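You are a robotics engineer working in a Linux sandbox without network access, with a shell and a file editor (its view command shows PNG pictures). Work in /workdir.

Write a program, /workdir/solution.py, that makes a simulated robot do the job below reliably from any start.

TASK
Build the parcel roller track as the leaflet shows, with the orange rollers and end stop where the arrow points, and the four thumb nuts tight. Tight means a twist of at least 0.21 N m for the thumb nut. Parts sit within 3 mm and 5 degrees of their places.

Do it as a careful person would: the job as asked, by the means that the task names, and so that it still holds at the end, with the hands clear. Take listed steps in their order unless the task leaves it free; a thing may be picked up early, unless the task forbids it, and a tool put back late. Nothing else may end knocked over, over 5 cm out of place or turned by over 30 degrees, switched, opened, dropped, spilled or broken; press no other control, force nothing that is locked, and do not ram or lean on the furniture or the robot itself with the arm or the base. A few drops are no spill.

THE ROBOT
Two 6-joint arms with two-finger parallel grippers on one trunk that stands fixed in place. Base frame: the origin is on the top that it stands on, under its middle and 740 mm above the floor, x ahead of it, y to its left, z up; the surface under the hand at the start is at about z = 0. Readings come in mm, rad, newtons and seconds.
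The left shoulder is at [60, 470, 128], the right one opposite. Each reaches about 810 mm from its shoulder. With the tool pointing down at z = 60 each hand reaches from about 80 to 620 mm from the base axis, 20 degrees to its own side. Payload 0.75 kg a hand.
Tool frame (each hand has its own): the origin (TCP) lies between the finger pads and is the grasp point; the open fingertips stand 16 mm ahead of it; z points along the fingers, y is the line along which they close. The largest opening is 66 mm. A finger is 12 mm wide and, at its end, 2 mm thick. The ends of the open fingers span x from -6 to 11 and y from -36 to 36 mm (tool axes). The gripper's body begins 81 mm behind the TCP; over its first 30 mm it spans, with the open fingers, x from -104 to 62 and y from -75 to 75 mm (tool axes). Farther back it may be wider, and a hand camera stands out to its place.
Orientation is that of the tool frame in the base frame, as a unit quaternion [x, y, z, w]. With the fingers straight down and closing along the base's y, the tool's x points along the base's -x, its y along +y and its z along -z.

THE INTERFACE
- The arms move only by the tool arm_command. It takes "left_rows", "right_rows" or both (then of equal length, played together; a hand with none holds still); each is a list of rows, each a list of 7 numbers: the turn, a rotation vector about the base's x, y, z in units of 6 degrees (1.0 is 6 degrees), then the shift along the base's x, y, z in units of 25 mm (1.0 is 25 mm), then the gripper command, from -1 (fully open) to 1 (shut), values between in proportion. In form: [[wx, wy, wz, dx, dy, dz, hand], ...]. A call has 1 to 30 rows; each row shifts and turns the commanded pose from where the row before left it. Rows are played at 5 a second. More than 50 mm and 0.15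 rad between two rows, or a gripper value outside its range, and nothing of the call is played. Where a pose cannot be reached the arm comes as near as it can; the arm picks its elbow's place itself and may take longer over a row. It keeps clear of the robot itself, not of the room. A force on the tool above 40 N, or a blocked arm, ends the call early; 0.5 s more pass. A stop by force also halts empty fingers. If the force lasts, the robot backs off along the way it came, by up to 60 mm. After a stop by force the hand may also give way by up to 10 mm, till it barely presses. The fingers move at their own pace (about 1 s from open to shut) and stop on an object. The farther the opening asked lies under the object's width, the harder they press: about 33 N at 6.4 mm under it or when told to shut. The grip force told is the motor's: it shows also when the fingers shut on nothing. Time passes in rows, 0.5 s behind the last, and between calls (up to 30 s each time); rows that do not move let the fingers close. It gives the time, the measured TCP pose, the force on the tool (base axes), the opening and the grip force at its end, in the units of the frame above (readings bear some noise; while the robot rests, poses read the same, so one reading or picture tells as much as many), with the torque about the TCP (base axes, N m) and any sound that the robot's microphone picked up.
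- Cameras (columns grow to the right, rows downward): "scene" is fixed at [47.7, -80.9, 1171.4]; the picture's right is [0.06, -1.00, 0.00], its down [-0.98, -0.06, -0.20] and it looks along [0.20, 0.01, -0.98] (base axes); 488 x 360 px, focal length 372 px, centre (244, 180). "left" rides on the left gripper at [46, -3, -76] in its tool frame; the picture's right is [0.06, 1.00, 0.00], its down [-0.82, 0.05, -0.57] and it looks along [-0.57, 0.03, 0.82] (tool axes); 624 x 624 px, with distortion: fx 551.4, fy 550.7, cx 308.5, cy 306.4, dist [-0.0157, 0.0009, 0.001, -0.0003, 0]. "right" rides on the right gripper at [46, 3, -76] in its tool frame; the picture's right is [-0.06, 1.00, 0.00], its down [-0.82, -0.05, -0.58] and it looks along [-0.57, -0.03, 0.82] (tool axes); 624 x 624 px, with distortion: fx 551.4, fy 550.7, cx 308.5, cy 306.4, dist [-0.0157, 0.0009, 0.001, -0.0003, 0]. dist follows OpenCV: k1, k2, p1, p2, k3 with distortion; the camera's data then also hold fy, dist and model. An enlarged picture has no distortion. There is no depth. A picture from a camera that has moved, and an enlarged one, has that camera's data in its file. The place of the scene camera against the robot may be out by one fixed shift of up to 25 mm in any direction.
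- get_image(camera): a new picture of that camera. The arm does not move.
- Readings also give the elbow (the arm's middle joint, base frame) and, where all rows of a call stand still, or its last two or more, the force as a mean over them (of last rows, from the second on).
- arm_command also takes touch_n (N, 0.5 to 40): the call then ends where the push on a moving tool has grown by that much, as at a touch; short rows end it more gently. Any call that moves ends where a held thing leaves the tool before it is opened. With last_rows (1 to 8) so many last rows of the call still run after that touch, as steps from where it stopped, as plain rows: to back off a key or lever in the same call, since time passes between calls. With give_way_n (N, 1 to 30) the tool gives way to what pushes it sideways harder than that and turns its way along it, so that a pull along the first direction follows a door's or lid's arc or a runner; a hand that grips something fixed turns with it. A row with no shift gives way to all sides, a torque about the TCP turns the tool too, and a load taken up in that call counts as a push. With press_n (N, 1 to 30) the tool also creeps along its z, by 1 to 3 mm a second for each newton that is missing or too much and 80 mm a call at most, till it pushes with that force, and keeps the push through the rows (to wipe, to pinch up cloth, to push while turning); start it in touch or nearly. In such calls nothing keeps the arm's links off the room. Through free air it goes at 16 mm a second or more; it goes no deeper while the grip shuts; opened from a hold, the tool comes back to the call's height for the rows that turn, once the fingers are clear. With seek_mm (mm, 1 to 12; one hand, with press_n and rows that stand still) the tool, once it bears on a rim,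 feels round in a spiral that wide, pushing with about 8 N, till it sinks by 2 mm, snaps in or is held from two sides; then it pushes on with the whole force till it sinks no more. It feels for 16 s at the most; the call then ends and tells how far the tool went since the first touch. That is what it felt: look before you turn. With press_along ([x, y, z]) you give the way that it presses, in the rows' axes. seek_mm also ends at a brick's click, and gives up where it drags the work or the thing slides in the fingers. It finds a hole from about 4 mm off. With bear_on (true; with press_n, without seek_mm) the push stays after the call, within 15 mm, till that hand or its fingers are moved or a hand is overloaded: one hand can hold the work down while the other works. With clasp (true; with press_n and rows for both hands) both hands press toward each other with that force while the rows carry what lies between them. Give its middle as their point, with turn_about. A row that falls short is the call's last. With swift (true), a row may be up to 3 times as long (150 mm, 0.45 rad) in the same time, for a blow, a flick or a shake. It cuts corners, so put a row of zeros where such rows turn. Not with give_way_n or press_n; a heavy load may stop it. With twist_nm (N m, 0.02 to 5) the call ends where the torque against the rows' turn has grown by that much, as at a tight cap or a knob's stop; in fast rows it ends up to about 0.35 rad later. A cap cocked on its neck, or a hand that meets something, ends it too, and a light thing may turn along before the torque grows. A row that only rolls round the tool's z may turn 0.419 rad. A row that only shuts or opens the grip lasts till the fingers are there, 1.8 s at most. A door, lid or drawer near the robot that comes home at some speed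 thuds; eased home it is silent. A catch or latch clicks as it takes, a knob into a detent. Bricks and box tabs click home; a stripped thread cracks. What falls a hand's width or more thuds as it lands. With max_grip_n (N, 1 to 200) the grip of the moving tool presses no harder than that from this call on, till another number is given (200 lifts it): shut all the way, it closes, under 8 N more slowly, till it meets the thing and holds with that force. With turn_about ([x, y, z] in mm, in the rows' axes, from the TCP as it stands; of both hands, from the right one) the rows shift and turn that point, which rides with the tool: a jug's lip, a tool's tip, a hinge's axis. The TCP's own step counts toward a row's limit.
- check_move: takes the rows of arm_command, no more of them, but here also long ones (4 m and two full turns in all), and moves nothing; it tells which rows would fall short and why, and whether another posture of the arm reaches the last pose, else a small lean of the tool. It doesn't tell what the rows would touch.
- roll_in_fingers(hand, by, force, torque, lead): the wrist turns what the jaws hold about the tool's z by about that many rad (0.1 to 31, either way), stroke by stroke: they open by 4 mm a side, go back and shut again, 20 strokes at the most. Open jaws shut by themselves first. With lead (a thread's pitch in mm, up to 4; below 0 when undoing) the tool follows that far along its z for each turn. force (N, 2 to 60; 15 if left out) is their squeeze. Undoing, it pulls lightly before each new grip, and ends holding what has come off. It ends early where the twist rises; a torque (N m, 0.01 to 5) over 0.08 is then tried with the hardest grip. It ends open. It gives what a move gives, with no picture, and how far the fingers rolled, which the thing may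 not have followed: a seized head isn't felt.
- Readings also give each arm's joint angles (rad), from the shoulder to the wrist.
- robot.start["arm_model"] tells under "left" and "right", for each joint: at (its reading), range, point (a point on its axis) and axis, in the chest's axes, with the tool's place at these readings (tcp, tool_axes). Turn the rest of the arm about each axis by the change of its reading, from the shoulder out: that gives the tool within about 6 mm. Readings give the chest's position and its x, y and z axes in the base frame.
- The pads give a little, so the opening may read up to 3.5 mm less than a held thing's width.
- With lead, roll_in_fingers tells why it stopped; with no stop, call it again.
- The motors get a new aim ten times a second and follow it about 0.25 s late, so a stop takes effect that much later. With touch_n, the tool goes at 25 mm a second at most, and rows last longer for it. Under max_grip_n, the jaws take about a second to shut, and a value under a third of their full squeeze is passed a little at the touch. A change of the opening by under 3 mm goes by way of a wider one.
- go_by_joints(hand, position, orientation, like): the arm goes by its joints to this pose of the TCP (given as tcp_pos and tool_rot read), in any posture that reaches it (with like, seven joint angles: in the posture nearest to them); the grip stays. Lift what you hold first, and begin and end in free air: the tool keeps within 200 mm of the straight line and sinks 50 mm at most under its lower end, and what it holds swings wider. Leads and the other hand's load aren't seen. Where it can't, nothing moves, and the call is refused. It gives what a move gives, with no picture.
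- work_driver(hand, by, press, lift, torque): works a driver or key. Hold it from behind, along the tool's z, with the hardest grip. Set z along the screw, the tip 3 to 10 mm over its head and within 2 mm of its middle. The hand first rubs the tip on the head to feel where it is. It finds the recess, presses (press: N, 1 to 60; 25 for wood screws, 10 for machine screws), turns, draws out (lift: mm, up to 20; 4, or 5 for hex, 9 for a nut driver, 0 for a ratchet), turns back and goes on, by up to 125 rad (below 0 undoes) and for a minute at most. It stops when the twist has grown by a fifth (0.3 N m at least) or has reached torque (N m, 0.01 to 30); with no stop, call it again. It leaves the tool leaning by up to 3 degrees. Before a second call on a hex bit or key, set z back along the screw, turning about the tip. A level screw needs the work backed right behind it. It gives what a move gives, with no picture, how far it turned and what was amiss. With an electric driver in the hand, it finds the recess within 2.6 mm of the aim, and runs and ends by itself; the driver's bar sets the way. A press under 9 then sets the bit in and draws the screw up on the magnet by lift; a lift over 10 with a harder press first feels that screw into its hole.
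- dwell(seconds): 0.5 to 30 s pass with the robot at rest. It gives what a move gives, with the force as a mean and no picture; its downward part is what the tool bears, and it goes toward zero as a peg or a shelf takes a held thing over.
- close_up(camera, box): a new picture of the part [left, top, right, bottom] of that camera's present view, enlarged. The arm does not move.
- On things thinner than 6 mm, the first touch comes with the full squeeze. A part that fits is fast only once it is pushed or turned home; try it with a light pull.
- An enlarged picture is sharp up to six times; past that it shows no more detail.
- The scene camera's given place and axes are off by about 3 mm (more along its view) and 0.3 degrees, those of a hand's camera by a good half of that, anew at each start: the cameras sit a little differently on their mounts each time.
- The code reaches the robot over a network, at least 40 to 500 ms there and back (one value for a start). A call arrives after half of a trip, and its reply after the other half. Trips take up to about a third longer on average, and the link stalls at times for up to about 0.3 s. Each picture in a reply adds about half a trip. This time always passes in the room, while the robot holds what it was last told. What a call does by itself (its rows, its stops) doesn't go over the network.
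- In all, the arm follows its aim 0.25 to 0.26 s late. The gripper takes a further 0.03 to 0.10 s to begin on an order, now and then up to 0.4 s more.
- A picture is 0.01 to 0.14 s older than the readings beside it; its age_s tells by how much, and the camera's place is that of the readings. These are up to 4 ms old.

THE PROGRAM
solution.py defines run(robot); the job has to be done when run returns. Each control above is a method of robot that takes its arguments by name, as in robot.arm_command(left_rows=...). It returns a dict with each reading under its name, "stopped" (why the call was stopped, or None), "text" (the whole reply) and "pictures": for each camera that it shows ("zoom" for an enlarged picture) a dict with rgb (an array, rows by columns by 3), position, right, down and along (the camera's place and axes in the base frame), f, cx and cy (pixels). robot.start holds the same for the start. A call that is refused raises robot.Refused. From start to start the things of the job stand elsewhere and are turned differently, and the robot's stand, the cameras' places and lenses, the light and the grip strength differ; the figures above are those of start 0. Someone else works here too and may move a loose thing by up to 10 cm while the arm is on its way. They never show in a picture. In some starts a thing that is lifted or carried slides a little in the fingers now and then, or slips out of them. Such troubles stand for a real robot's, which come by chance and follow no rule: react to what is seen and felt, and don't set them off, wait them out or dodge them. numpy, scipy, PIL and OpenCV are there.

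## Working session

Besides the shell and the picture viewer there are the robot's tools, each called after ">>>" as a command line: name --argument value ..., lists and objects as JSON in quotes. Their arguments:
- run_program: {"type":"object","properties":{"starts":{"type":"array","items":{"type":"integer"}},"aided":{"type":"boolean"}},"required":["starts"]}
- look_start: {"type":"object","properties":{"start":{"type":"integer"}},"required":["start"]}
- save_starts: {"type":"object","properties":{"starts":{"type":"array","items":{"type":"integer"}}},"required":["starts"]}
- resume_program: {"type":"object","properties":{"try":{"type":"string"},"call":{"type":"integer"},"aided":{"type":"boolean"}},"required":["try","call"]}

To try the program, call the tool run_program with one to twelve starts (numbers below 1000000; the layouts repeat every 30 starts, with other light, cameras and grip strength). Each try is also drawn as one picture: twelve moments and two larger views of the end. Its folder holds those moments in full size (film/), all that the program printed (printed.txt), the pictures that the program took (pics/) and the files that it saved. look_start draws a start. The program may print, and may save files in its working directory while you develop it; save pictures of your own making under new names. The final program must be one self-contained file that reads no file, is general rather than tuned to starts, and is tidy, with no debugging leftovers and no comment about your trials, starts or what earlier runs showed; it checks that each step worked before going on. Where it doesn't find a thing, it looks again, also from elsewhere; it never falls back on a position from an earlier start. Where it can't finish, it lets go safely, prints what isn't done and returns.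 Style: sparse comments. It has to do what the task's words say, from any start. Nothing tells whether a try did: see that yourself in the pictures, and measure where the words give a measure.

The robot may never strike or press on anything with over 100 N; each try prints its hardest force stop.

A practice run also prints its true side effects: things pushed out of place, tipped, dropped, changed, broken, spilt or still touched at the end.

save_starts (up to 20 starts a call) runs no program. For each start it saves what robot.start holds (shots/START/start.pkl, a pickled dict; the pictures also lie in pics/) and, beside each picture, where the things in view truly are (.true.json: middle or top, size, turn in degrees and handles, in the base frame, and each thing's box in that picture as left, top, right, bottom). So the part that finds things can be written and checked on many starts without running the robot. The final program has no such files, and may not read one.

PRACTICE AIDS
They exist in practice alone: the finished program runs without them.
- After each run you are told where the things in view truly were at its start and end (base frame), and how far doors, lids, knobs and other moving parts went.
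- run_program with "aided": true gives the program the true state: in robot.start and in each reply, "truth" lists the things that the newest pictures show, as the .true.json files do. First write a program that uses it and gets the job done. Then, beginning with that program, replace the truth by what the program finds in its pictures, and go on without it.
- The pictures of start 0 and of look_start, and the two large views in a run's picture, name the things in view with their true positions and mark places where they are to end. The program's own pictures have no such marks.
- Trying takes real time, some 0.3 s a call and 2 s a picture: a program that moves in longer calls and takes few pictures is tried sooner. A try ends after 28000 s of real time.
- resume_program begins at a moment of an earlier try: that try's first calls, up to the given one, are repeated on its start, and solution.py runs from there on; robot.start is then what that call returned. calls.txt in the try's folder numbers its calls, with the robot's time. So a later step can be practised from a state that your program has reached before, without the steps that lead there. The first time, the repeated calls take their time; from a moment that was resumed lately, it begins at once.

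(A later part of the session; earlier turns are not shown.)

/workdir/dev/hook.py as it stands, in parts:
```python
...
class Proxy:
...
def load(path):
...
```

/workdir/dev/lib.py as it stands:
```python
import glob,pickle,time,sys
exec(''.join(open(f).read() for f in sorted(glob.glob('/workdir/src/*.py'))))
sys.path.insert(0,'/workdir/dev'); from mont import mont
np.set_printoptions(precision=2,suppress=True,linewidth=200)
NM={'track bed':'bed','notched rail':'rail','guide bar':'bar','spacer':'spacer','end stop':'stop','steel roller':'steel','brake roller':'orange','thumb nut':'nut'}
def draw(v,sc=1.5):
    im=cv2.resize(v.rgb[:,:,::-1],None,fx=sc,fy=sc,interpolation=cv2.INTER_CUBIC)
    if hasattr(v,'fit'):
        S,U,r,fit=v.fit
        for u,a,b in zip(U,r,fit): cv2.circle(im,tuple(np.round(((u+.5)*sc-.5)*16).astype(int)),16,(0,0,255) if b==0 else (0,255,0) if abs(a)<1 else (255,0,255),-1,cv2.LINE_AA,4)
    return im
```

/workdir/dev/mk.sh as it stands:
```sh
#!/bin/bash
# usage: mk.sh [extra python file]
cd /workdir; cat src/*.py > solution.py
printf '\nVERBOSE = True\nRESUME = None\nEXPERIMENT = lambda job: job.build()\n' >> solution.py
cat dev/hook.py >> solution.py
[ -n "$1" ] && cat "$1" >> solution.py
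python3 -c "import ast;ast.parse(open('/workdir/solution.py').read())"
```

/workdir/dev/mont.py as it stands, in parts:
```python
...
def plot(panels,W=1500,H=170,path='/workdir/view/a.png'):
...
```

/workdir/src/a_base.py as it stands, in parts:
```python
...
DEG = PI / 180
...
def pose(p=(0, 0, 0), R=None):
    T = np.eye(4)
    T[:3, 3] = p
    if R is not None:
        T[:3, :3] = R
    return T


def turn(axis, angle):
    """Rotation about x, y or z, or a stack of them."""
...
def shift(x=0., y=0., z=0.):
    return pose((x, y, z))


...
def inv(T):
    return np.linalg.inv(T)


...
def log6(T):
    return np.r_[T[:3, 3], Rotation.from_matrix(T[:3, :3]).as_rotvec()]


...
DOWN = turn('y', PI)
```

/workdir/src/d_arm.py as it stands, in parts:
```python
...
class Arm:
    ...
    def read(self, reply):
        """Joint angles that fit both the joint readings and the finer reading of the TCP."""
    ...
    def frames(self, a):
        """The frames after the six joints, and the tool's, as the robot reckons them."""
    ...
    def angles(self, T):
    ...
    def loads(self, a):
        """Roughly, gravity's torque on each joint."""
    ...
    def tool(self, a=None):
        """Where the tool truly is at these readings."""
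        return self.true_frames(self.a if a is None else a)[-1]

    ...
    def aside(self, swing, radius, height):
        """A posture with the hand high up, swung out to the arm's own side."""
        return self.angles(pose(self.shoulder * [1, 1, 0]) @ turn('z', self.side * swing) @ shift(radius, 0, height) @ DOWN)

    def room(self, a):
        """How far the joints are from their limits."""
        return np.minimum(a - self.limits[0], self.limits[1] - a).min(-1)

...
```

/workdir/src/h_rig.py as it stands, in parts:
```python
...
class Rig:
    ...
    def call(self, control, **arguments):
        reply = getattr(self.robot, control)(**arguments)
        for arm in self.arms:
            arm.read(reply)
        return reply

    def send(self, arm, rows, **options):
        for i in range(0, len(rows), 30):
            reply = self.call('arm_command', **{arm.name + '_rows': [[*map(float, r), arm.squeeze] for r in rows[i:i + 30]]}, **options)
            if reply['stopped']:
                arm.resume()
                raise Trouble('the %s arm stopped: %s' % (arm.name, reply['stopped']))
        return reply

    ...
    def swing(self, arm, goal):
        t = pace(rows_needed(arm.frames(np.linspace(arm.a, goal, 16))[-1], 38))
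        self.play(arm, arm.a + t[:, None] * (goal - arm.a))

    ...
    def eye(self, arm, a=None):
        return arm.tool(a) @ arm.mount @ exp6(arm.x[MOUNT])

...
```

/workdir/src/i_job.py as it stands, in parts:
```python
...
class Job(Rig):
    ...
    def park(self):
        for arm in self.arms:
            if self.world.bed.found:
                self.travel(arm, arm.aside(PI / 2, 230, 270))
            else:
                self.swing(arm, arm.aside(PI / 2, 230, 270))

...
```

>>> run_program --starts '[0]' --aided true

```text
start 0: the program ran to its end; ended at 208 s after 265 calls; force stops 0; side effects: none; picture: runs/015_start0/film.png
truly, at the start (base frame, mm): track bed middle [218.0, 5.0, 39.0], turned 80.0 degrees; notched rail middle [306.0, 244.0, 15.0], turned 179.0 degrees; guide bar middle [355.0, 298.0, 8.0], turned 4.0 degrees; spacer middle [356.0, 67.0, 6.0], turned -172.0 degrees; notched rail middle [329.0, -208.0, 15.0], turned -7.0 degrees; guide bar middle [381.0, -270.0, 8.0], turned 0.0 degrees; spacer middle [486.0, -307.0, 6.0], turned -76.0 degrees; end stop middle [464.0, 29.0, 12.0], turned 14.0 degrees; steel roller middle [257.0, 400.0, 24.0], turned 0.0 degrees; steel roller middle [257.0, -380.0, 24.0], turned 0.0 degrees; steel roller middle [369.0, 400.0, 24.0], turned 0.0 degrees; steel roller middle [371.0, -380.0, 24.0], turned 0.0 degrees; steel roller middle [425.0, 400.0, 24.0], turned 0.0 degrees; brake roller middle [315.0, 400.0, 24.0], turned 0.0 degrees; brake roller middle [313.0, -380.0, 24.0], turned 0.0 degrees; thumb nut middle [493.0, 162.0, 8.0], turned -48.0 degrees
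truly, at the end (base frame, mm): track bed middle [218.0, 5.0, 39.0], turned 80.0 degrees; notched rail middle [306.0, 244.0, 15.0], turned 179.0 degrees; guide bar middle [355.0, 298.0, 8.0], turned 4.0 degrees; spacer middle [356.0, 67.0, 6.0], turned -172.0 degrees; notched rail middle [329.0, -208.0, 15.0], turned -7.0 degrees; guide bar middle [381.0, -270.0, 8.0], turned 0.0 degrees; spacer middle [486.0, -307.0, 6.0], turned -76.0 degrees; end stop middle [464.0, 29.0, 12.0], turned 14.0 degrees; steel roller middle [257.0, 400.0, 24.0], turned 0.0 degrees; steel roller middle [257.0, -380.0, 24.0], turned 0.0 degrees; steel roller middle [369.0, 400.0, 24.0], turned 0.0 degrees; steel roller middle [371.0, -380.0, 24.0], turned 0.0 degrees; steel roller middle [425.0, 400.0, 24.0], turned 0.0 degrees; brake roller middle [315.0, 400.0, 24.0], turned 0.0 degrees; brake roller middle [313.0, -380.0, 24.0], turned 0.0 degrees; thumb nut middle [493.0, 162.0, 8.0], turned -48.0 degrees
time: 207.9
left_tcp_pos: [295.3, 122.1, 133.7]
left_tool_rot: [0.0, 1.0, 0.017, -0.009]
left_force: [0.7, 0.0, -2.1]
left_moment: [-0.06, -0.06, 0.03]
left_grip_width: 66.1
left_grip_force: 0.0
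left_joint angles: [0.977, 0.262, 0.0, 1.541, -0.003, 1.375, 0.976]
left_elbow: [135.7, 358.7, 402.3]
right_tcp_pos: [399.9, -598.0, 214.5]
right_tool_rot: [0.001, 1.0, 0.003, -0.013]
right_force: [-0.3, 0.4, -0.2]
right_moment: [0.0, -0.04, 0.0]
right_grip_width: 66.1
right_grip_force: 0.0
right_joint angles: [-0.358, 0.031, 0.0, 1.58, -0.003, 1.559, -0.356]
right_elbow: [124.5, -491.8, 428.6]
left joints allow a turn about the tool's z of: [4.014, -2.094]
chest position: [-0.1, 0.2, 127.9]
chest axes: [[1.0, 0.0, 0.0], [0.0, 1.0, 0.0], [0.0, 0.0, 1.0]]
```

```bash
cd /workdir; cat > dev/m5.py <<'E'
exec(open('dev/lib.py').read())
from mont import plot
O=pickle.load(open('runs/015_start0/x.pkl','rb'))
O=[o for o in O if o[0]!='lead']
print(O[3][4:])
X=[]
for k in (5,4,3,1,0,2):
    S=[o for o in O if o[0]==k]; T=[pose(o[4],Rotation.from_quat(o[5]).as_matrix()) for o in S]
    X+=[np.r_[(t-T[0])[:3,3],1e3*log6(t@inv(T[0]))[3:]] for t in T]
X=np.array(X)
plot([[X[:,i]] for i in range(6)])
E
python3 dev/m5.py; cat runs/015_start0/printed.txt | cut -c1-400 | head -30
```

```text
([297.6, 120.8, 146.9], [-0.07, 0.998, 0.002, 0.002], [0.976, 0.239, 0.0, 1.529, -0.003, 1.377, 1.117])
time: 207.9
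left_tcp_pos: [295.3, 122.1, 133.7]
left_tool_rot: [0.0, 1.0, 0.017, -0.009]
left_force: [0.7, 0.0, -2.1]
left_moment: [-0.06, -0.06, 0.03]
left_grip_width: 66.1
left_grip_force: 0.0
left_joint angles: [0.977, 0.262, 0.0, 1.541, -0.003, 1.375, 0.976]
left_elbow: [135.7, 358.7, 402.3]
right_tcp_pos: [399.9, -598.0, 214.5]
right_tool_rot: [0.001, 1.0, 0.003, -0.013]
right_force: [-0.3, 0.4, -0.2]
right_moment: [0.0, -0.04, 0.0]
right_grip_width: 66.1
right_grip_force: 0.0
right_joint angles: [-0.358, 0.031, 0.0, 1.58, -0.003, 1.559, -0.356]
right_elbow: [124.5, -491.8, 428.6]
left joints allow a turn about the tool's z of: [4.014, -2.094]
chest position: [-0.1, 0.2, 127.9]
chest axes: [[1.0, 0.0, 0.0], [0.0, 1.0, 0.0], [0.0, 0.0, 1.0]]
```

View /workdir/view/a.png

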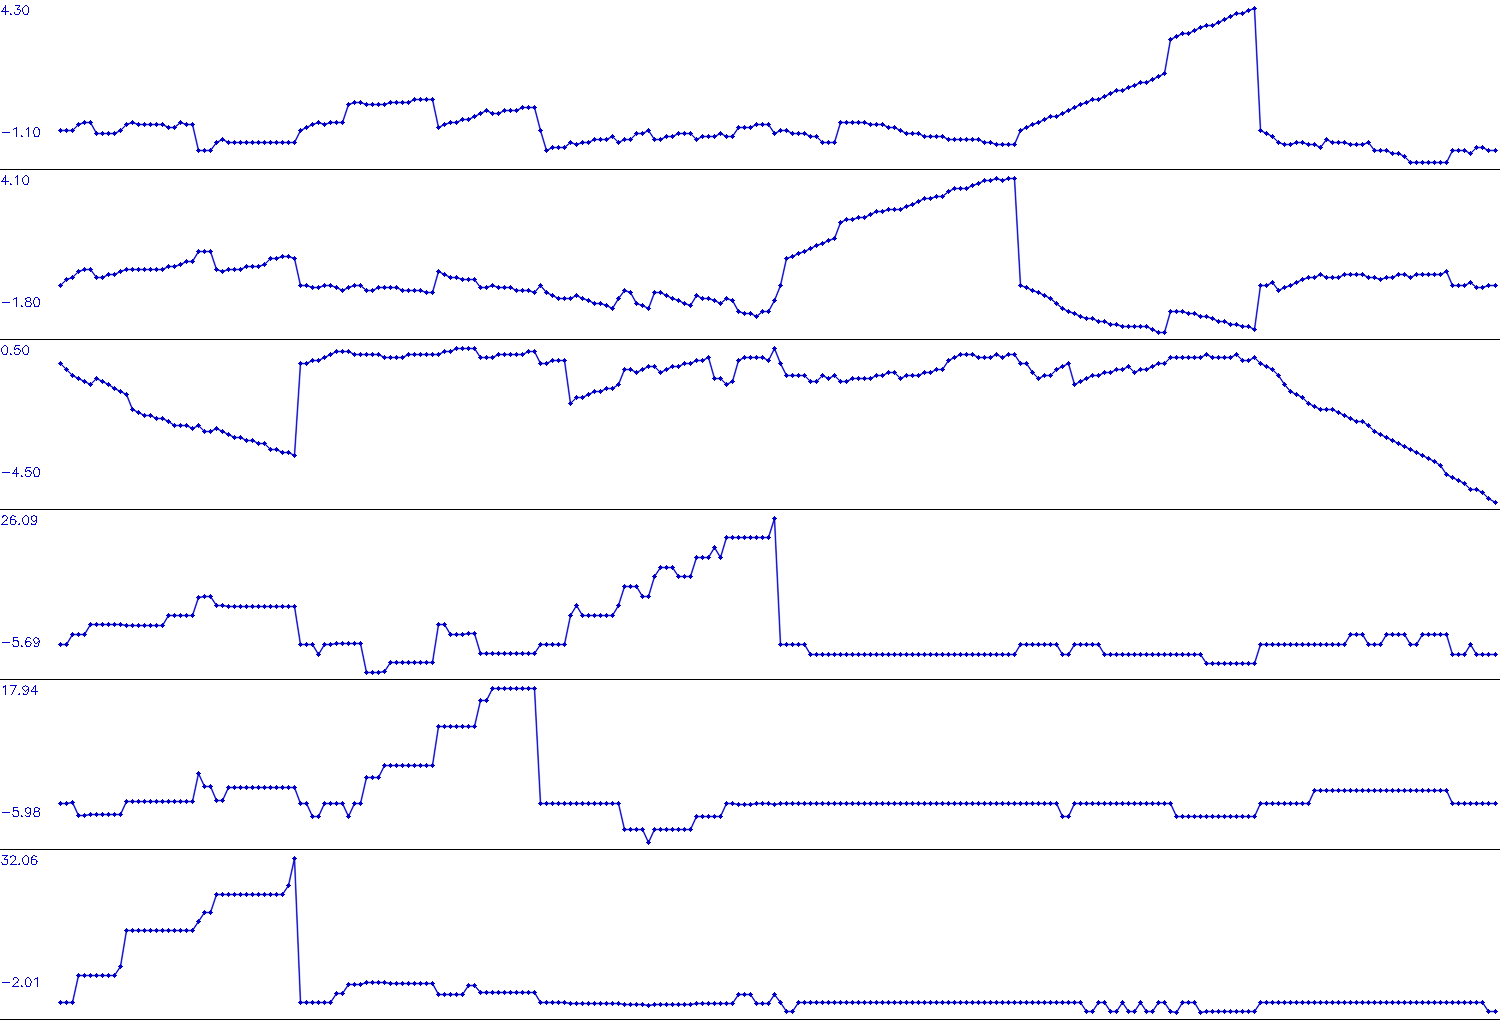

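```bash
cd /workdir; cat > dev/x3.py <<'E'

def run(robot):
    J = Job(Proxy(robot)); arm = J.arms[0]; OUT = []
    def go(ds, tag):
        r = J.send(arm, [np.r_[d[3:] / (6 * DEG), d[:3] / 25] for d in ds])
        OUT.append((tag, r['time'], ds, arm.a.copy(), r['left_tcp_pos'], r['left_tool_rot'], r['left_joint angles'])); pickle.dump(OUT, open('x.pkl', 'wb'))
    J.swing(arm, arm.angles(shift(300, 120, 150) @ DOWN))
    for k, step, big in ((5, .0007, .08), (4, .0007, .08), (5, 0, .08), (1, .12, 12), (0, .12, 12), (2, -.12, -20)):
        d = np.eye(6)[k]
        for i in range(40): go([-d * big, 0 * d, 0 * d, d * (big + step)], (k, step))
E
dev/mk.sh dev/x3.py
```

```text
(no output)
```

>>> run_program --starts '[0]' --aided true

```text
start 0: the program ran to its end; ended at 335 s after 241 calls; force stops 0; side effects: none; picture: runs/016_start0/film.png
truly, at the start (base frame, mm): track bed middle [218.0, 5.0, 39.0], turned 80.0 degrees; notched rail middle [306.0, 244.0, 15.0], turned 179.0 degrees; guide bar middle [355.0, 298.0, 8.0], turned 4.0 degrees; spacer middle [356.0, 67.0, 6.0], turned -172.0 degrees; notched rail middle [329.0, -208.0, 15.0], turned -7.0 degrees; guide bar middle [381.0, -270.0, 8.0], turned 0.0 degrees; spacer middle [486.0, -307.0, 6.0], turned -76.0 degrees; end stop middle [464.0, 29.0, 12.0], turned 14.0 degrees; steel roller middle [257.0, 400.0, 24.0], turned 0.0 degrees; steel roller middle [257.0, -380.0, 24.0], turned 0.0 degrees; steel roller middle [369.0, 400.0, 24.0], turned 0.0 degrees; steel roller middle [371.0, -380.0, 24.0], turned 0.0 degrees; steel roller middle [425.0, 400.0, 24.0], turned 0.0 degrees; brake roller middle [315.0, 400.0, 24.0], turned 0.0 degrees; brake roller middle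 [313.0, -380.0, 24.0], turned 0.0 degrees; thumb nut middle [493.0, 162.0, 8.0], turned -48.0 degrees
truly, at the end (base frame, mm): track bed middle [218.0, 5.0, 39.0], turned 80.0 degrees; notched rail middle [306.0, 244.0, 15.0], turned 179.0 degrees; guide bar middle [355.0, 298.0, 8.0], turned 4.0 degrees; spacer middle [356.0, 67.0, 6.0], turned -172.0 degrees; notched rail middle [329.0, -208.0, 15.0], turned -7.0 degrees; guide bar middle [381.0, -270.0, 8.0], turned 0.0 degrees; spacer middle [486.0, -307.0, 6.0], turned -76.0 degrees; end stop middle [464.0, 29.0, 12.0], turned 14.0 degrees; steel roller middle [257.0, 400.0, 24.0], turned 0.0 degrees; steel roller middle [257.0, -380.0, 24.0], turned 0.0 degrees; steel roller middle [369.0, 400.0, 24.0], turned 0.0 degrees; steel roller middle [371.0, -380.0, 24.0], turned 0.0 degrees; steel roller middle [425.0, 400.0, 24.0], turned 0.0 degrees; brake roller middle [315.0, 400.0, 24.0], turned 0.0 degrees; brake roller middle [313.0, -380.0, 24.0], turned 0.0 degrees; thumb nut middle [493.0, 162.0, 8.0], turned -48.0 degrees
```

```bash
cd /workdir; cat > dev/m5.py <<'E'
exec(open('dev/lib.py').read())
from mont import plot
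O=pickle.load(open(sys.argv[1]+'/x.pkl','rb'))
O=[o for o in O if o[0]!='lead']
X=[]
for k in dict.fromkeys(o[0] for o in O):
    S=[o for o in O if o[0]==k]; T=[pose(o[4],Rotation.from_quat(o[5]).as_matrix()) for o in S]
    X+=[np.r_[(t-T[0])[:3,3],1e3*log6(t@inv(T[0]))[3:]] for t in T]
X=np.array(X)
plot([[X[:,i]] for i in range(6)])
E
python3 dev/m5.py runs/016_start0
```

```text
(no output)
```

View /workdir/view/a.png

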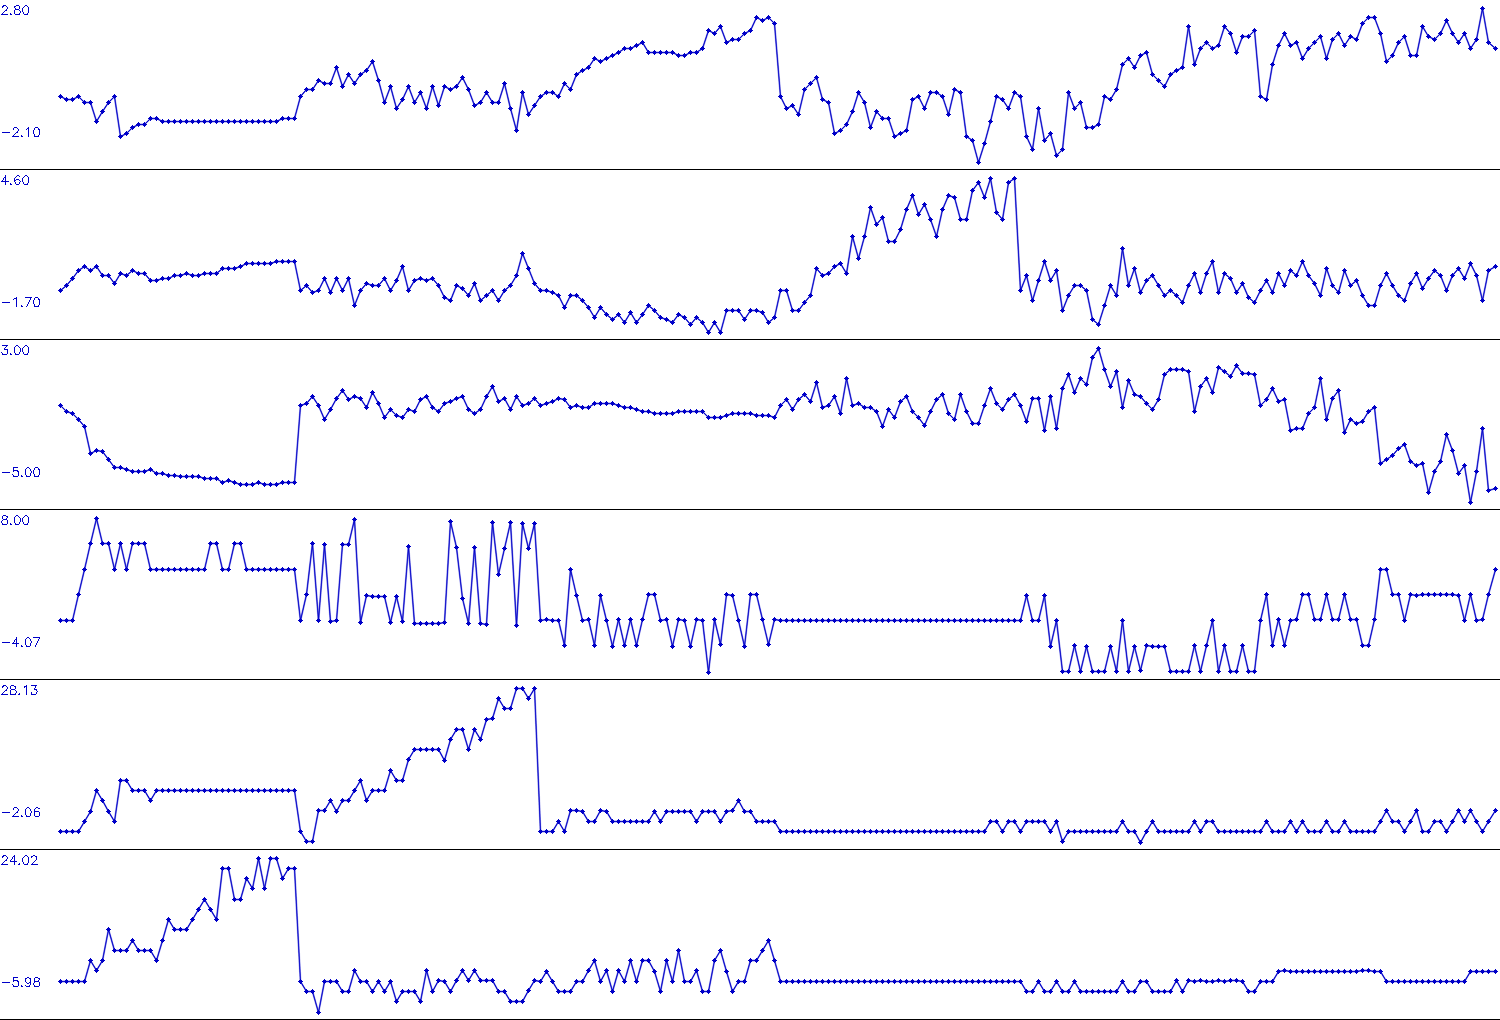

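```bash
cd /workdir; cat > dev/x4.py <<'E'

def run(robot):
    J = Job(Proxy(robot)); arm = J.arms[0]; OUT = []
    def note(r, tag): OUT.append((tag, r['time'], 0, arm.a.copy(), r['left_tcp_pos'], r['left_tool_rot'], r['left_joint angles'])); pickle.dump(OUT, open('x.pkl', 'wb'))
    def go(ds, tag, **k): note(J.send(arm, [np.r_[d[3:] / (6 * DEG), d[:3] / 25] for d in ds], **k), tag)
    T0 = shift(300, 120, 150) @ DOWN
    J.swing(arm, arm.angles(T0))
    d = np.array([0, 4, -20, 0, 0, .03])
    for i in range(20): go([-d], 'lead'); go([d], 'plain')
    for i in range(20): go([-d], 'lead'); go([d, 0 * d, 0 * d], 'zeros')
    for i in range(20): go([-d], 'lead'); go([d * .8, d * .15, d * .05], 'taper')
    for i in range(20): go([-d], 'lead'); go([d], 'swift', swift=True)
    for i in range(20): go([-d], 'lead'); go([d], 'touch', touch_n=40)
    for i in range(20):
        go([-d], 'lead')
        note(J.call('go_by_joints', hand='left', position=T0[:3, 3].tolist(), orientation=Rotation.from_matrix(T0[:3, :3]).as_quat().tolist()), 'joints')
E
dev/mk.sh dev/x4.py
```

```text
(no output)
```

>>> run_program --starts '[0]' --aided true

```text
start 0: the program ran to its end; ended at 220 s after 241 calls; force stops 0; side effects: none; picture: runs/017_start0/film.png
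truly, at the start (base frame, mm): track bed middle [218.0, 5.0, 39.0], turned 80.0 degrees; notched rail middle [306.0, 244.0, 15.0], turned 179.0 degrees; guide bar middle [355.0, 298.0, 8.0], turned 4.0 degrees; spacer middle [356.0, 67.0, 6.0], turned -172.0 degrees; notched rail middle [329.0, -208.0, 15.0], turned -7.0 degrees; guide bar middle [381.0, -270.0, 8.0], turned 0.0 degrees; spacer middle [486.0, -307.0, 6.0], turned -76.0 degrees; end stop middle [464.0, 29.0, 12.0], turned 14.0 degrees; steel roller middle [257.0, 400.0, 24.0], turned 0.0 degrees; steel roller middle [257.0, -380.0, 24.0], turned 0.0 degrees; steel roller middle [369.0, 400.0, 24.0], turned 0.0 degrees; steel roller middle [371.0, -380.0, 24.0], turned 0.0 degrees; steel roller middle [425.0, 400.0, 24.0], turned 0.0 degrees; brake roller middle [315.0, 400.0, 24.0], turned 0.0 degrees; brake roller middle [313.0, -380.0, 24.0], turned 0.0 degrees; thumb nut middle [493.0, 162.0, 8.0], turned -48.0 degrees
truly, at the end (base frame, mm): track bed middle [218.0, 5.0, 39.0], turned 80.0 degrees; notched rail middle [306.0, 244.0, 15.0], turned 179.0 degrees; guide bar middle [355.0, 298.0, 8.0], turned 4.0 degrees; spacer middle [356.0, 67.0, 6.0], turned -172.0 degrees; notched rail middle [329.0, -208.0, 15.0], turned -7.0 degrees; guide bar middle [381.0, -270.0, 8.0], turned 0.0 degrees; spacer middle [486.0, -307.0, 6.0], turned -76.0 degrees; end stop middle [464.0, 29.0, 12.0], turned 14.0 degrees; steel roller middle [257.0, 400.0, 24.0], turned 0.0 degrees; steel roller middle [257.0, -380.0, 24.0], turned 0.0 degrees; steel roller middle [369.0, 400.0, 24.0], turned 0.0 degrees; steel roller middle [371.0, -380.0, 24.0], turned 0.0 degrees; steel roller middle [425.0, 400.0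, 24.0], turned 0.0 degrees; brake roller middle [315.0, 400.0, 24.0], turned 0.0 degrees; brake roller middle [313.0, -380.0, 24.0], turned 0.0 degrees; thumb nut middle [493.0, 162.0, 8.0], turned -48.0 degrees
gles: [0.974, 0.251, 0.0, 1.518, -0.002, 1.386, 0.967] ; left_elbow: [133.7, 360.6, 403.9] ; right_tcp_pos: [399.9, -598.0, 214.5] ; right_tool_rot: [0.002, 1.0, 0.003, -0.013] ; right_force: [0.7, -
   [233] go_by_joints stopped=None | time: 213.1 ; left_tcp_pos: [299.1, 119.6, 145.8] ; left_tool_rot: [0.003, 1.0, 0.005, -0.003] ; left_force: [0.9, -1.9, 1.4] ; left_moment: [0.1, 0.03, -0.03] ; left_grip_width: 66.1 ; left_grip_force: 0.1 ; left_joint angles: [0.972, 0.251, 0.0, 1.515, 0.0, 1.388, 0.965] ; left_elbow: [133.7, 360.6, 403.9] ; right_tcp_pos: [399.9, -598.0, 214.5] ; right_tool_rot: [0.002, 1.0, 0.003, -0.013] ; right_force: [0.3, 0.8, 
   [235] go_by_joints stopped=None | time: 214.7 ; left_tcp_pos: [298.5, 119.8, 146.7] ; left_tool_rot: [0.004, 1.0, 0.007, -0.002] ; left_force: [0.3, -1.3, 1.8] ; left_moment: [0.07, 0.04, -0.01] ; left_grip_width: 66.1 ; left_grip_force: 0.1 ; left_joint angles: [0.974, 0.251, 0.0, 1.511, -0.002, 1.393, 0.965] ; left_elbow: [133.7, 360.6, 403.9] ; right_tcp_pos: [399.9, -598.0, 214.5] ; right_tool_rot: [0.002, 1.0, 0.003, -0.013] ; right_force: [0.3, -
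   [237] go_by_joints stopped=None | time: 216.3 ; left_tcp_pos: [298.7, 119.5, 146.4] ; left_tool_rot: [0.003, 1.0, 0.005, -0.004] ; left_force: [0.9, -0.7, 1.6] ; left_moment: [0.07, 0.03, -0.01] ; left_grip_width: 66.1 ; left_grip_force: 0.0 ; left_joint angles: [0.972, 0.251, 0.0, 1.513, 0.002, 1.391, 0.967] ; left_elbow: [133.8, 359.7, 406.5] ; right_tcp_pos: [399.9, -598.0, 214.5] ; right_tool_rot: [0.002, 1.0, 0.003, -0.013] ; right_force: [-0.6, -
   [239] go_by_joints stopped=None | time: 217.9 ; left_tcp_pos: [298.7, 120.0, 145.5] ; left_tool_rot: [0.003, 1.0, 0.006, -0.003] ; left_force: [0.7, -1.8, 0.5] ; left_moment: [0.05, 0.04, 0.0] ; left_grip_width: 66.1 ; left_grip_force: 0.0 ; left_joint angles: [0.972, 0.251, 0.0, 1.515, 0.0, 1.389, 0.965] ; left_elbow: [133.8, 359.7, 406.5] ; right_tcp_pos: [399.9, -598.0, 214.5] ; right_tool_rot: [0.002, 1.0, 0.003, -0.013] ; right_force: [-0.6, 0.2, 
   [241] go_by_joints stopped=None | time: 219.6 ; left_tcp_pos: [298.6, 119.3, 147.6] ; left_tool_rot: [0.003, 1.0, 0.005, -0.004] ; left_force: [0.3, -0.8, 0.9] ; left_moment: [0.08, 0.08, 0.01] ; left_grip_width: 66.1 ; left_grip_force: 0.2 ; left_joint angles: [0.972, 0.251, 0.0, 1.508, 0.002, 1.396, 0.963] ; left_elbow: [133.8, 359.7, 406.5] ; right_tcp_pos: [399.9, -598.0, 214.5] ; right_tool_rot: [0.002, 1.0, 0.003, -0.013] ; right_force: [1.1, 1.4
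```

```bash
cd /workdir; python3 dev/m5.py runs/017_start0; head -c 700 runs/017_start0/printed.txt; tail -5 runs/017_start0/calls.txt | cut -c1-200
```

```text
   [203] go_by_joints stopped=None | time: 188.4 ; left_tcp_pos: [298.9, 120.1, 148.8] ; left_tool_rot: [0.004, 1.0, 0.004, -0.001] ; left_force: [0.0, -0.9, 0.9] ; left_moment: [0.07, 0.0, -0.02] ; left_grip_width: 66.1 ; left_grip_force: 0.0 ; left_joint angles: [0.974, 0.246, 0.0, 1.511, -0.003, 1.393, 0.965] ; left_elbow: [136.0, 360.0, 402.8] ; right_tcp_pos: [399.9, -598.0, 214.5] ; right_tool_rot: [0.001, 1.0, 0.003, -0.013] ; right_force: [0.2, 0.
   [205] go_by_joints stopped=None | time: 190.1 ; left_tcp_pos: [299.3, 119.9, 148.4] ; left_tool_rot: [0.001, 1.0, 0.005, -0.002] ; left_force: [0.6, -0.5, 2.2] ; left_moment: [0.06, 0.05, 0.02] ; left_grip_width: 66.1 ; left_grip_force: 237 216.3 s go_by_joints
238 217.1 s arm_command
239 217.9 s go_by_joints
240 218.7 s arm_command
241 219.6 s go_by_joints
```

View /workdir/view/a.png

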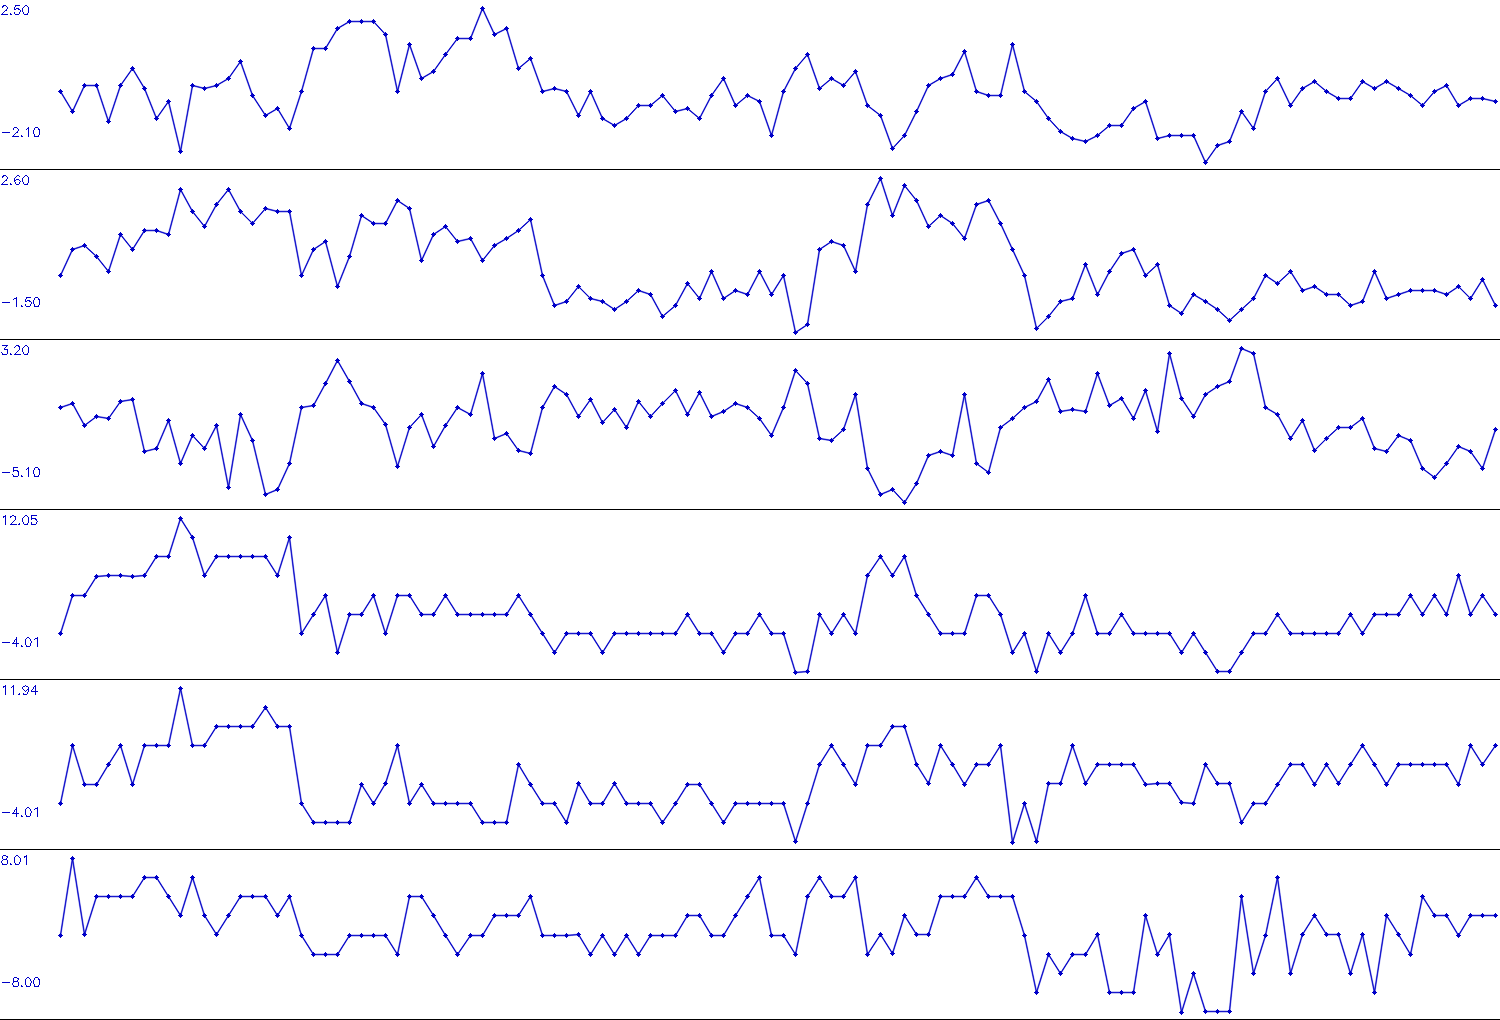

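```bash
cd /workdir; cat > dev/x4.py <<'E'

def run(robot):
    J = Job(Proxy(robot)); arm = J.arms[0]; OUT = []
    def note(r, tag): OUT.append((tag, r['time'], 0, arm.a.copy(), r['left_tcp_pos'], r['left_tool_rot'], r['left_joint angles'])); pickle.dump(OUT, open('x.pkl', 'wb'))
    def go(ds, tag, **k): note(J.send(arm, [np.r_[d[3:] / (6 * DEG), d[:3] / 25] for d in ds], **k), tag)
    T0 = shift(300, 120, 150) @ DOWN
    J.swing(arm, arm.angles(T0))
    d = np.array([0, 10, -30, 0, 0, .05])
    for tag, back, w in (('taper', [1], [.8, .15, .05]), ('taper2', [.8, .15, .05], [.8, .15, .05]), ('long', [.5, .5], [.5, .25, .12, .07, .04, .015, .005]), ('even', [.1] * 10, [.1] * 10),
                   ('fine', [.5, .5], [.7, .15] + [.01] * 15), ('plain', [1], [1])):
        for i in range(20): go([-d * k for k in back], 'lead'); go([d * k for k in w], tag)
E
dev/mk.sh dev/x4.py
```

```text
(no output)
```

>>> run_program --starts '[0]' --aided true

```text
start 0: the program ran to its end; ended at 384 s after 241 calls; force stops 0; side effects: none; picture: runs/018_start0/film.png
truly, at the start (base frame, mm): track bed middle [218.0, 5.0, 39.0], turned 80.0 degrees; notched rail middle [306.0, 244.0, 15.0], turned 179.0 degrees; guide bar middle [355.0, 298.0, 8.0], turned 4.0 degrees; spacer middle [356.0, 67.0, 6.0], turned -172.0 degrees; notched rail middle [329.0, -208.0, 15.0], turned -7.0 degrees; guide bar middle [381.0, -270.0, 8.0], turned 0.0 degrees; spacer middle [486.0, -307.0, 6.0], turned -76.0 degrees; end stop middle [464.0, 29.0, 12.0], turned 14.0 degrees; steel roller middle [257.0, 400.0, 24.0], turned 0.0 degrees; steel roller middle [257.0, -380.0, 24.0], turned 0.0 degrees; steel roller middle [369.0, 400.0, 24.0], turned 0.0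 degrees; steel roller middle [371.0, -380.0, 24.0], turned 0.0 degrees; steel roller middle [425.0, 400.0, 24.0], turned 0.0 degrees; brake roller middle [315.0, 400.0, 24.0], turned 0.0 degrees; brake roller middle [313.0, -380.0, 24.0], turned 0.0 degrees; thumb nut middle [493.0, 162.0, 8.0], turned -48.0 degrees
truly, at the end (base frame, mm): track bed middle [218.0, 5.0, 39.0], turned 80.0 degrees; notched rail middle [306.0, 244.0, 15.0], turned 179.0 degrees; guide bar middle [355.0, 298.0, 8.0], turned 4.0 degrees; spacer middle [356.0, 67.0, 6.0], turned -172.0 degrees; notched rail middle [329.0, -208.0, 15.0], turned -7.0 degrees; guide bar middle [381.0, -270.0, 8.0], turned 0.0 degrees; spacer middle [486.0, -307.0, 6.0], turned -76.0 degrees; end stop middle [464.0, 29.0, 12.0], turned 14.0 degrees; steel roller middle [257.0, 400.0, 24.0], turned 0.0 degrees; steel roller middle [257.0, -380.0, 24.0], turned 0.0 degrees; steel roller middle [369.0, 400.0, 24.0], turned 0.0 degrees; steel roller middle [371.0, -380.0, 24.0], turned 0.0 degrees; steel roller middle [425.0, 400.0, 24.0], turned 0.0 degrees; brake roller middle [315.0, 400.0, 24.0], turned 0.0 degrees; brake roller middle [313.0, -380.0, 24.0], turned 0.0 degrees; thumb nut middle [493.0, 162.0, 8.0], turned -48.0 degrees
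```

```bash
cd /workdir; cat > dev/m6.py <<'E'
exec(open('dev/lib.py').read())
from mont import plot
O=pickle.load(open(sys.argv[1]+'/x.pkl','rb'))
A=np.array([o[3] for o in O])*1e3
plot([[A[1::2,i]-A[1,i],A[0::2,i]-A[0,i]] for i in range(6)])
X=np.array([o[4] for o in O])[1::2].reshape(-1,20,3)
print(np.diff(X,axis=1).std(1), X.std(1))
E
python3 dev/m6.py runs/018_start0
```

```text
[[0.51 0.72 1.38]
 [0.59 0.73 1.17]
 [0.77 0.48 1.17]
 [0.71 0.7  1.5 ]
 [0.53 0.45 1.01]
 [0.97 0.8  1.75]] [[0.5  0.59 1.12]
 [0.43 0.53 0.8 ]
 [0.47 0.3  0.94]
 [0.46 0.5  1.23]
 [0.33 0.35 0.86]
 [0.75 0.61 1.23]]
```

View /workdir/view/a.png

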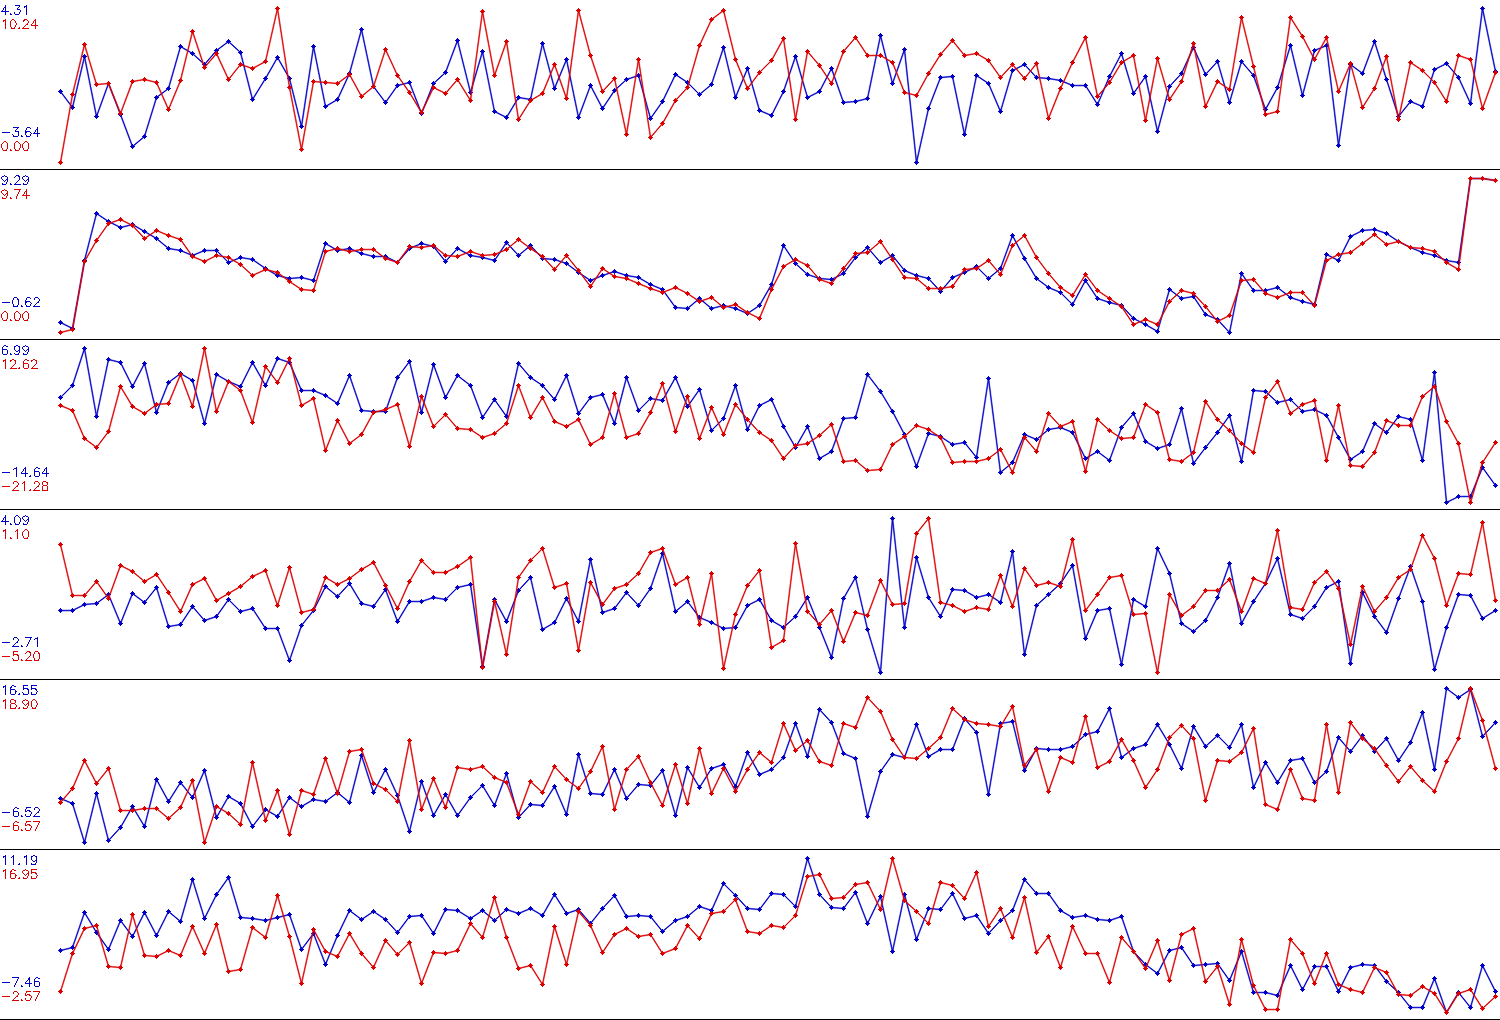

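```bash
cd /workdir; cat > dev/x5.py <<'E'

def run(robot):
    J = Job(Proxy(robot)); OUT = []
    def go(arm, path):
        rows = []
        for c in path:
            T = arm.frames(c)[-1]
            rows.append(np.r_[log6(T @ inv(arm.command))[3:] / (6 * DEG), (T - arm.command)[:3, 3] / 25]); arm.command = T
        J.send(arm, rows); return path[-1] - arm.a
    rng = np.random.default_rng(1)
    J.park()
    for arm in J.arms:
        for i in range(16):
            r, sw = np.linspace(250, 620, 16)[i], rng.uniform(-.7, 0)
            a = arm.aside(sw, r, rng.uniform(130, 180) + 100 * (r > 480) * 0)
            if arm.tool(a)[0, 3] > 520: a = arm.aside(-.85, r, 150)
            T = arm.frames(a)[-1] @ turn('y', rng.uniform(-.3, .3)) @ turn('x', rng.uniform(-.3, .3)) @ turn('z', rng.uniform(-1, 1)); a = arm.angles(T)
            if arm.room(a) < .05: continue
            J.swing(arm, a); d = np.array([1, 1, -1, 1, 1, 1]) * .025
            go(arm, [a - d])
            L = [go(arm, [a, a + d] if k % 2 == 0 else [a, a - d]) for k in range(4)]
            OUT.append((arm.name, a, arm.loads(a), (L[0] + L[2]) / 2, (L[1] + L[3]) / 2)); pickle.dump(OUT, open('x.pkl', 'wb'))
        J.swing(arm, arm.aside(0, 250, 250))
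E
dev/mk.sh dev/x5.py
```

```text
(no output)
```

>>> run_program --starts '[0,3]' --aided true

```text
start 0: the program ran to its end; ended at 192 s after 148 calls; force stops 0; side effects: none; picture: runs/019_start0/film.png
truly, at the start (base frame, mm): track bed middle [218.0, 5.0, 39.0], turned 80.0 degrees; notched rail middle [306.0, 244.0, 15.0], turned 179.0 degrees; guide bar middle [355.0, 298.0, 8.0], turned 4.0 degrees; spacer middle [356.0, 67.0, 6.0], turned -172.0 degrees; notched rail middle [329.0, -208.0, 15.0], turned -7.0 degrees; guide bar middle [381.0, -270.0, 8.0], turned 0.0 degrees; spacer middle [486.0, -307.0, 6.0], turned -76.0 degrees; end stop middle [464.0, 29.0, 12.0], turned 14.0 degrees; steel roller middle [257.0, 400.0, 24.0], turned 0.0 degrees; steel roller middle [257.0, -380.0, 24.0], turned 0.0 degrees; steel roller middle [369.0, 400.0, 24.0], turned 0.0 degrees; steel roller middle [371.0, -380.0, 24.0], turned 0.0 degrees; steel roller middle [425.0, 400.0, 24.0], turned 0.0 degrees; brake roller middle [315.0, 400.0, 24.0], turned 0.0 degrees; brake roller middle [313.0, -380.0, 24.0], turned 0.0 degrees; thumb nut middle [493.0, 162.0, 8.0], turned -48.0 degrees
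truly, at the end (base frame, mm): track bed middle [218.0, 5.0, 39.0], turned 80.0 degrees; notched rail middle [306.0, 244.0, 15.0], turned 179.0 degrees; guide bar middle [355.0, 298.0, 8.0], turned 4.0 degrees; spacer middle [356.0, 67.0, 6.0], turned -172.0 degrees; notched rail middle [329.0, -208.0, 15.0], turned -7.0 degrees; guide bar middle [381.0, -270.0, 8.0], turned 0.0 degrees; spacer middle [486.0, -307.0, 6.0], turned -76.0 degrees; end stop middle [464.0, 29.0, 12.0], turned 14.0 degrees; steel roller middle [257.0, 400.0, 24.0], turned 0.0 degrees; steel roller middle [257.0, -380.0, 24.0], turned 0.0 degrees; steel roller middle [369.0, 400.0, 24.0], turned 0.0 degrees; steel roller middle [371.0, -380.0, 24.0], turned 0.0 degrees; steel roller middle [425.0, 400.0, 24.0], turned 0.0 degrees; brake roller middle [315.0, 400.0, 24.0], turned 0.0 degrees; brake roller middle [313.0, -380.0, 24.0], turned 0.0 degrees; thumb nut middle [493.0, 162.0, 8.0], turned -48.0 degrees

start 3: the program ran to its end; ended at 237 s after 148 calls; force stops 0; side effects: none; picture: runs/019_start3/film.png
truly, at the start (base frame, mm): track bed middle [224.0, 5.0, 39.0], turned 96.0 degrees; notched rail middle [381.0, 254.0, 15.0], turned -1.0 degrees; guide bar middle [354.0, 305.0, 8.0], turned -2.0 degrees; spacer middle [427.0, -114.0, 6.0], turned 64.0 degrees; notched rail middle [347.0, -227.0, 15.0], turned 2.0 degrees; guide bar middle [328.0, -278.0, 8.0], turned 5.0 degrees; spacer middle [397.0, 40.0, 6.0], turned 45.0 degrees; end stop middle [487.0, -15.0, 12.0], turned -6.0 degrees; steel roller middle [257.0, 400.0, 24.0], turned 0.0 degrees; steel roller middle [257.0, -380.0, 24.0], turned 0.0 degrees; steel roller middle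 [369.0, 400.0, 24.0], turned 0.0 degrees; steel roller middle [371.0, -380.0, 24.0], turned 0.0 degrees; steel roller middle [425.0, 400.0, 24.0], turned 0.0 degrees; brake roller middle [315.0, 400.0, 24.0], turned 0.0 degrees; brake roller middle [313.0, -380.0, 24.0], turned 0.0 degrees; thumb nut middle [541.0, 384.0, 8.0], turned 8.0 degrees
truly, at the end (base frame, mm): track bed middle [224.0, 5.0, 39.0], turned 96.0 degrees; notched rail middle [381.0, 254.0, 15.0], turned -1.0 degrees; guide bar middle [354.0, 305.0, 8.0], turned -2.0 degrees; spacer middle [427.0, -114.0, 6.0], turned 64.0 degrees; notched rail middle [347.0, -227.0, 15.0], turned 2.0 degrees; guide bar middle [328.0, -278.0, 8.0], turned 5.0 degrees; spacer middle [397.0, 40.0, 6.0], turned 45.0 degrees; end stop middle [487.0, -15.0, 12.0], turned -6.0 degrees; steel roller middle [257.0, 400.0, 24.0], turned 0.0 degrees; steel roller middle [257.0, -380.0, 24.0], turned 0.0 degrees; steel roller middle [369.0, 400.0, 24.0], turned 0.0 degrees; steel roller middle [371.0, -380.0, 24.0], turned 0.0 degrees; steel roller middle [425.0, 400.0, 24.0], turned 0.0 degrees; brake roller middle [315.0, 400.0, 24.0], turned 0.0 degrees; brake roller middle [313.0, -380.0, 24.0], turned 0.0 degrees; thumb nut middle [541.0, 384.0, 8.0], turned 8.0 degrees
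```

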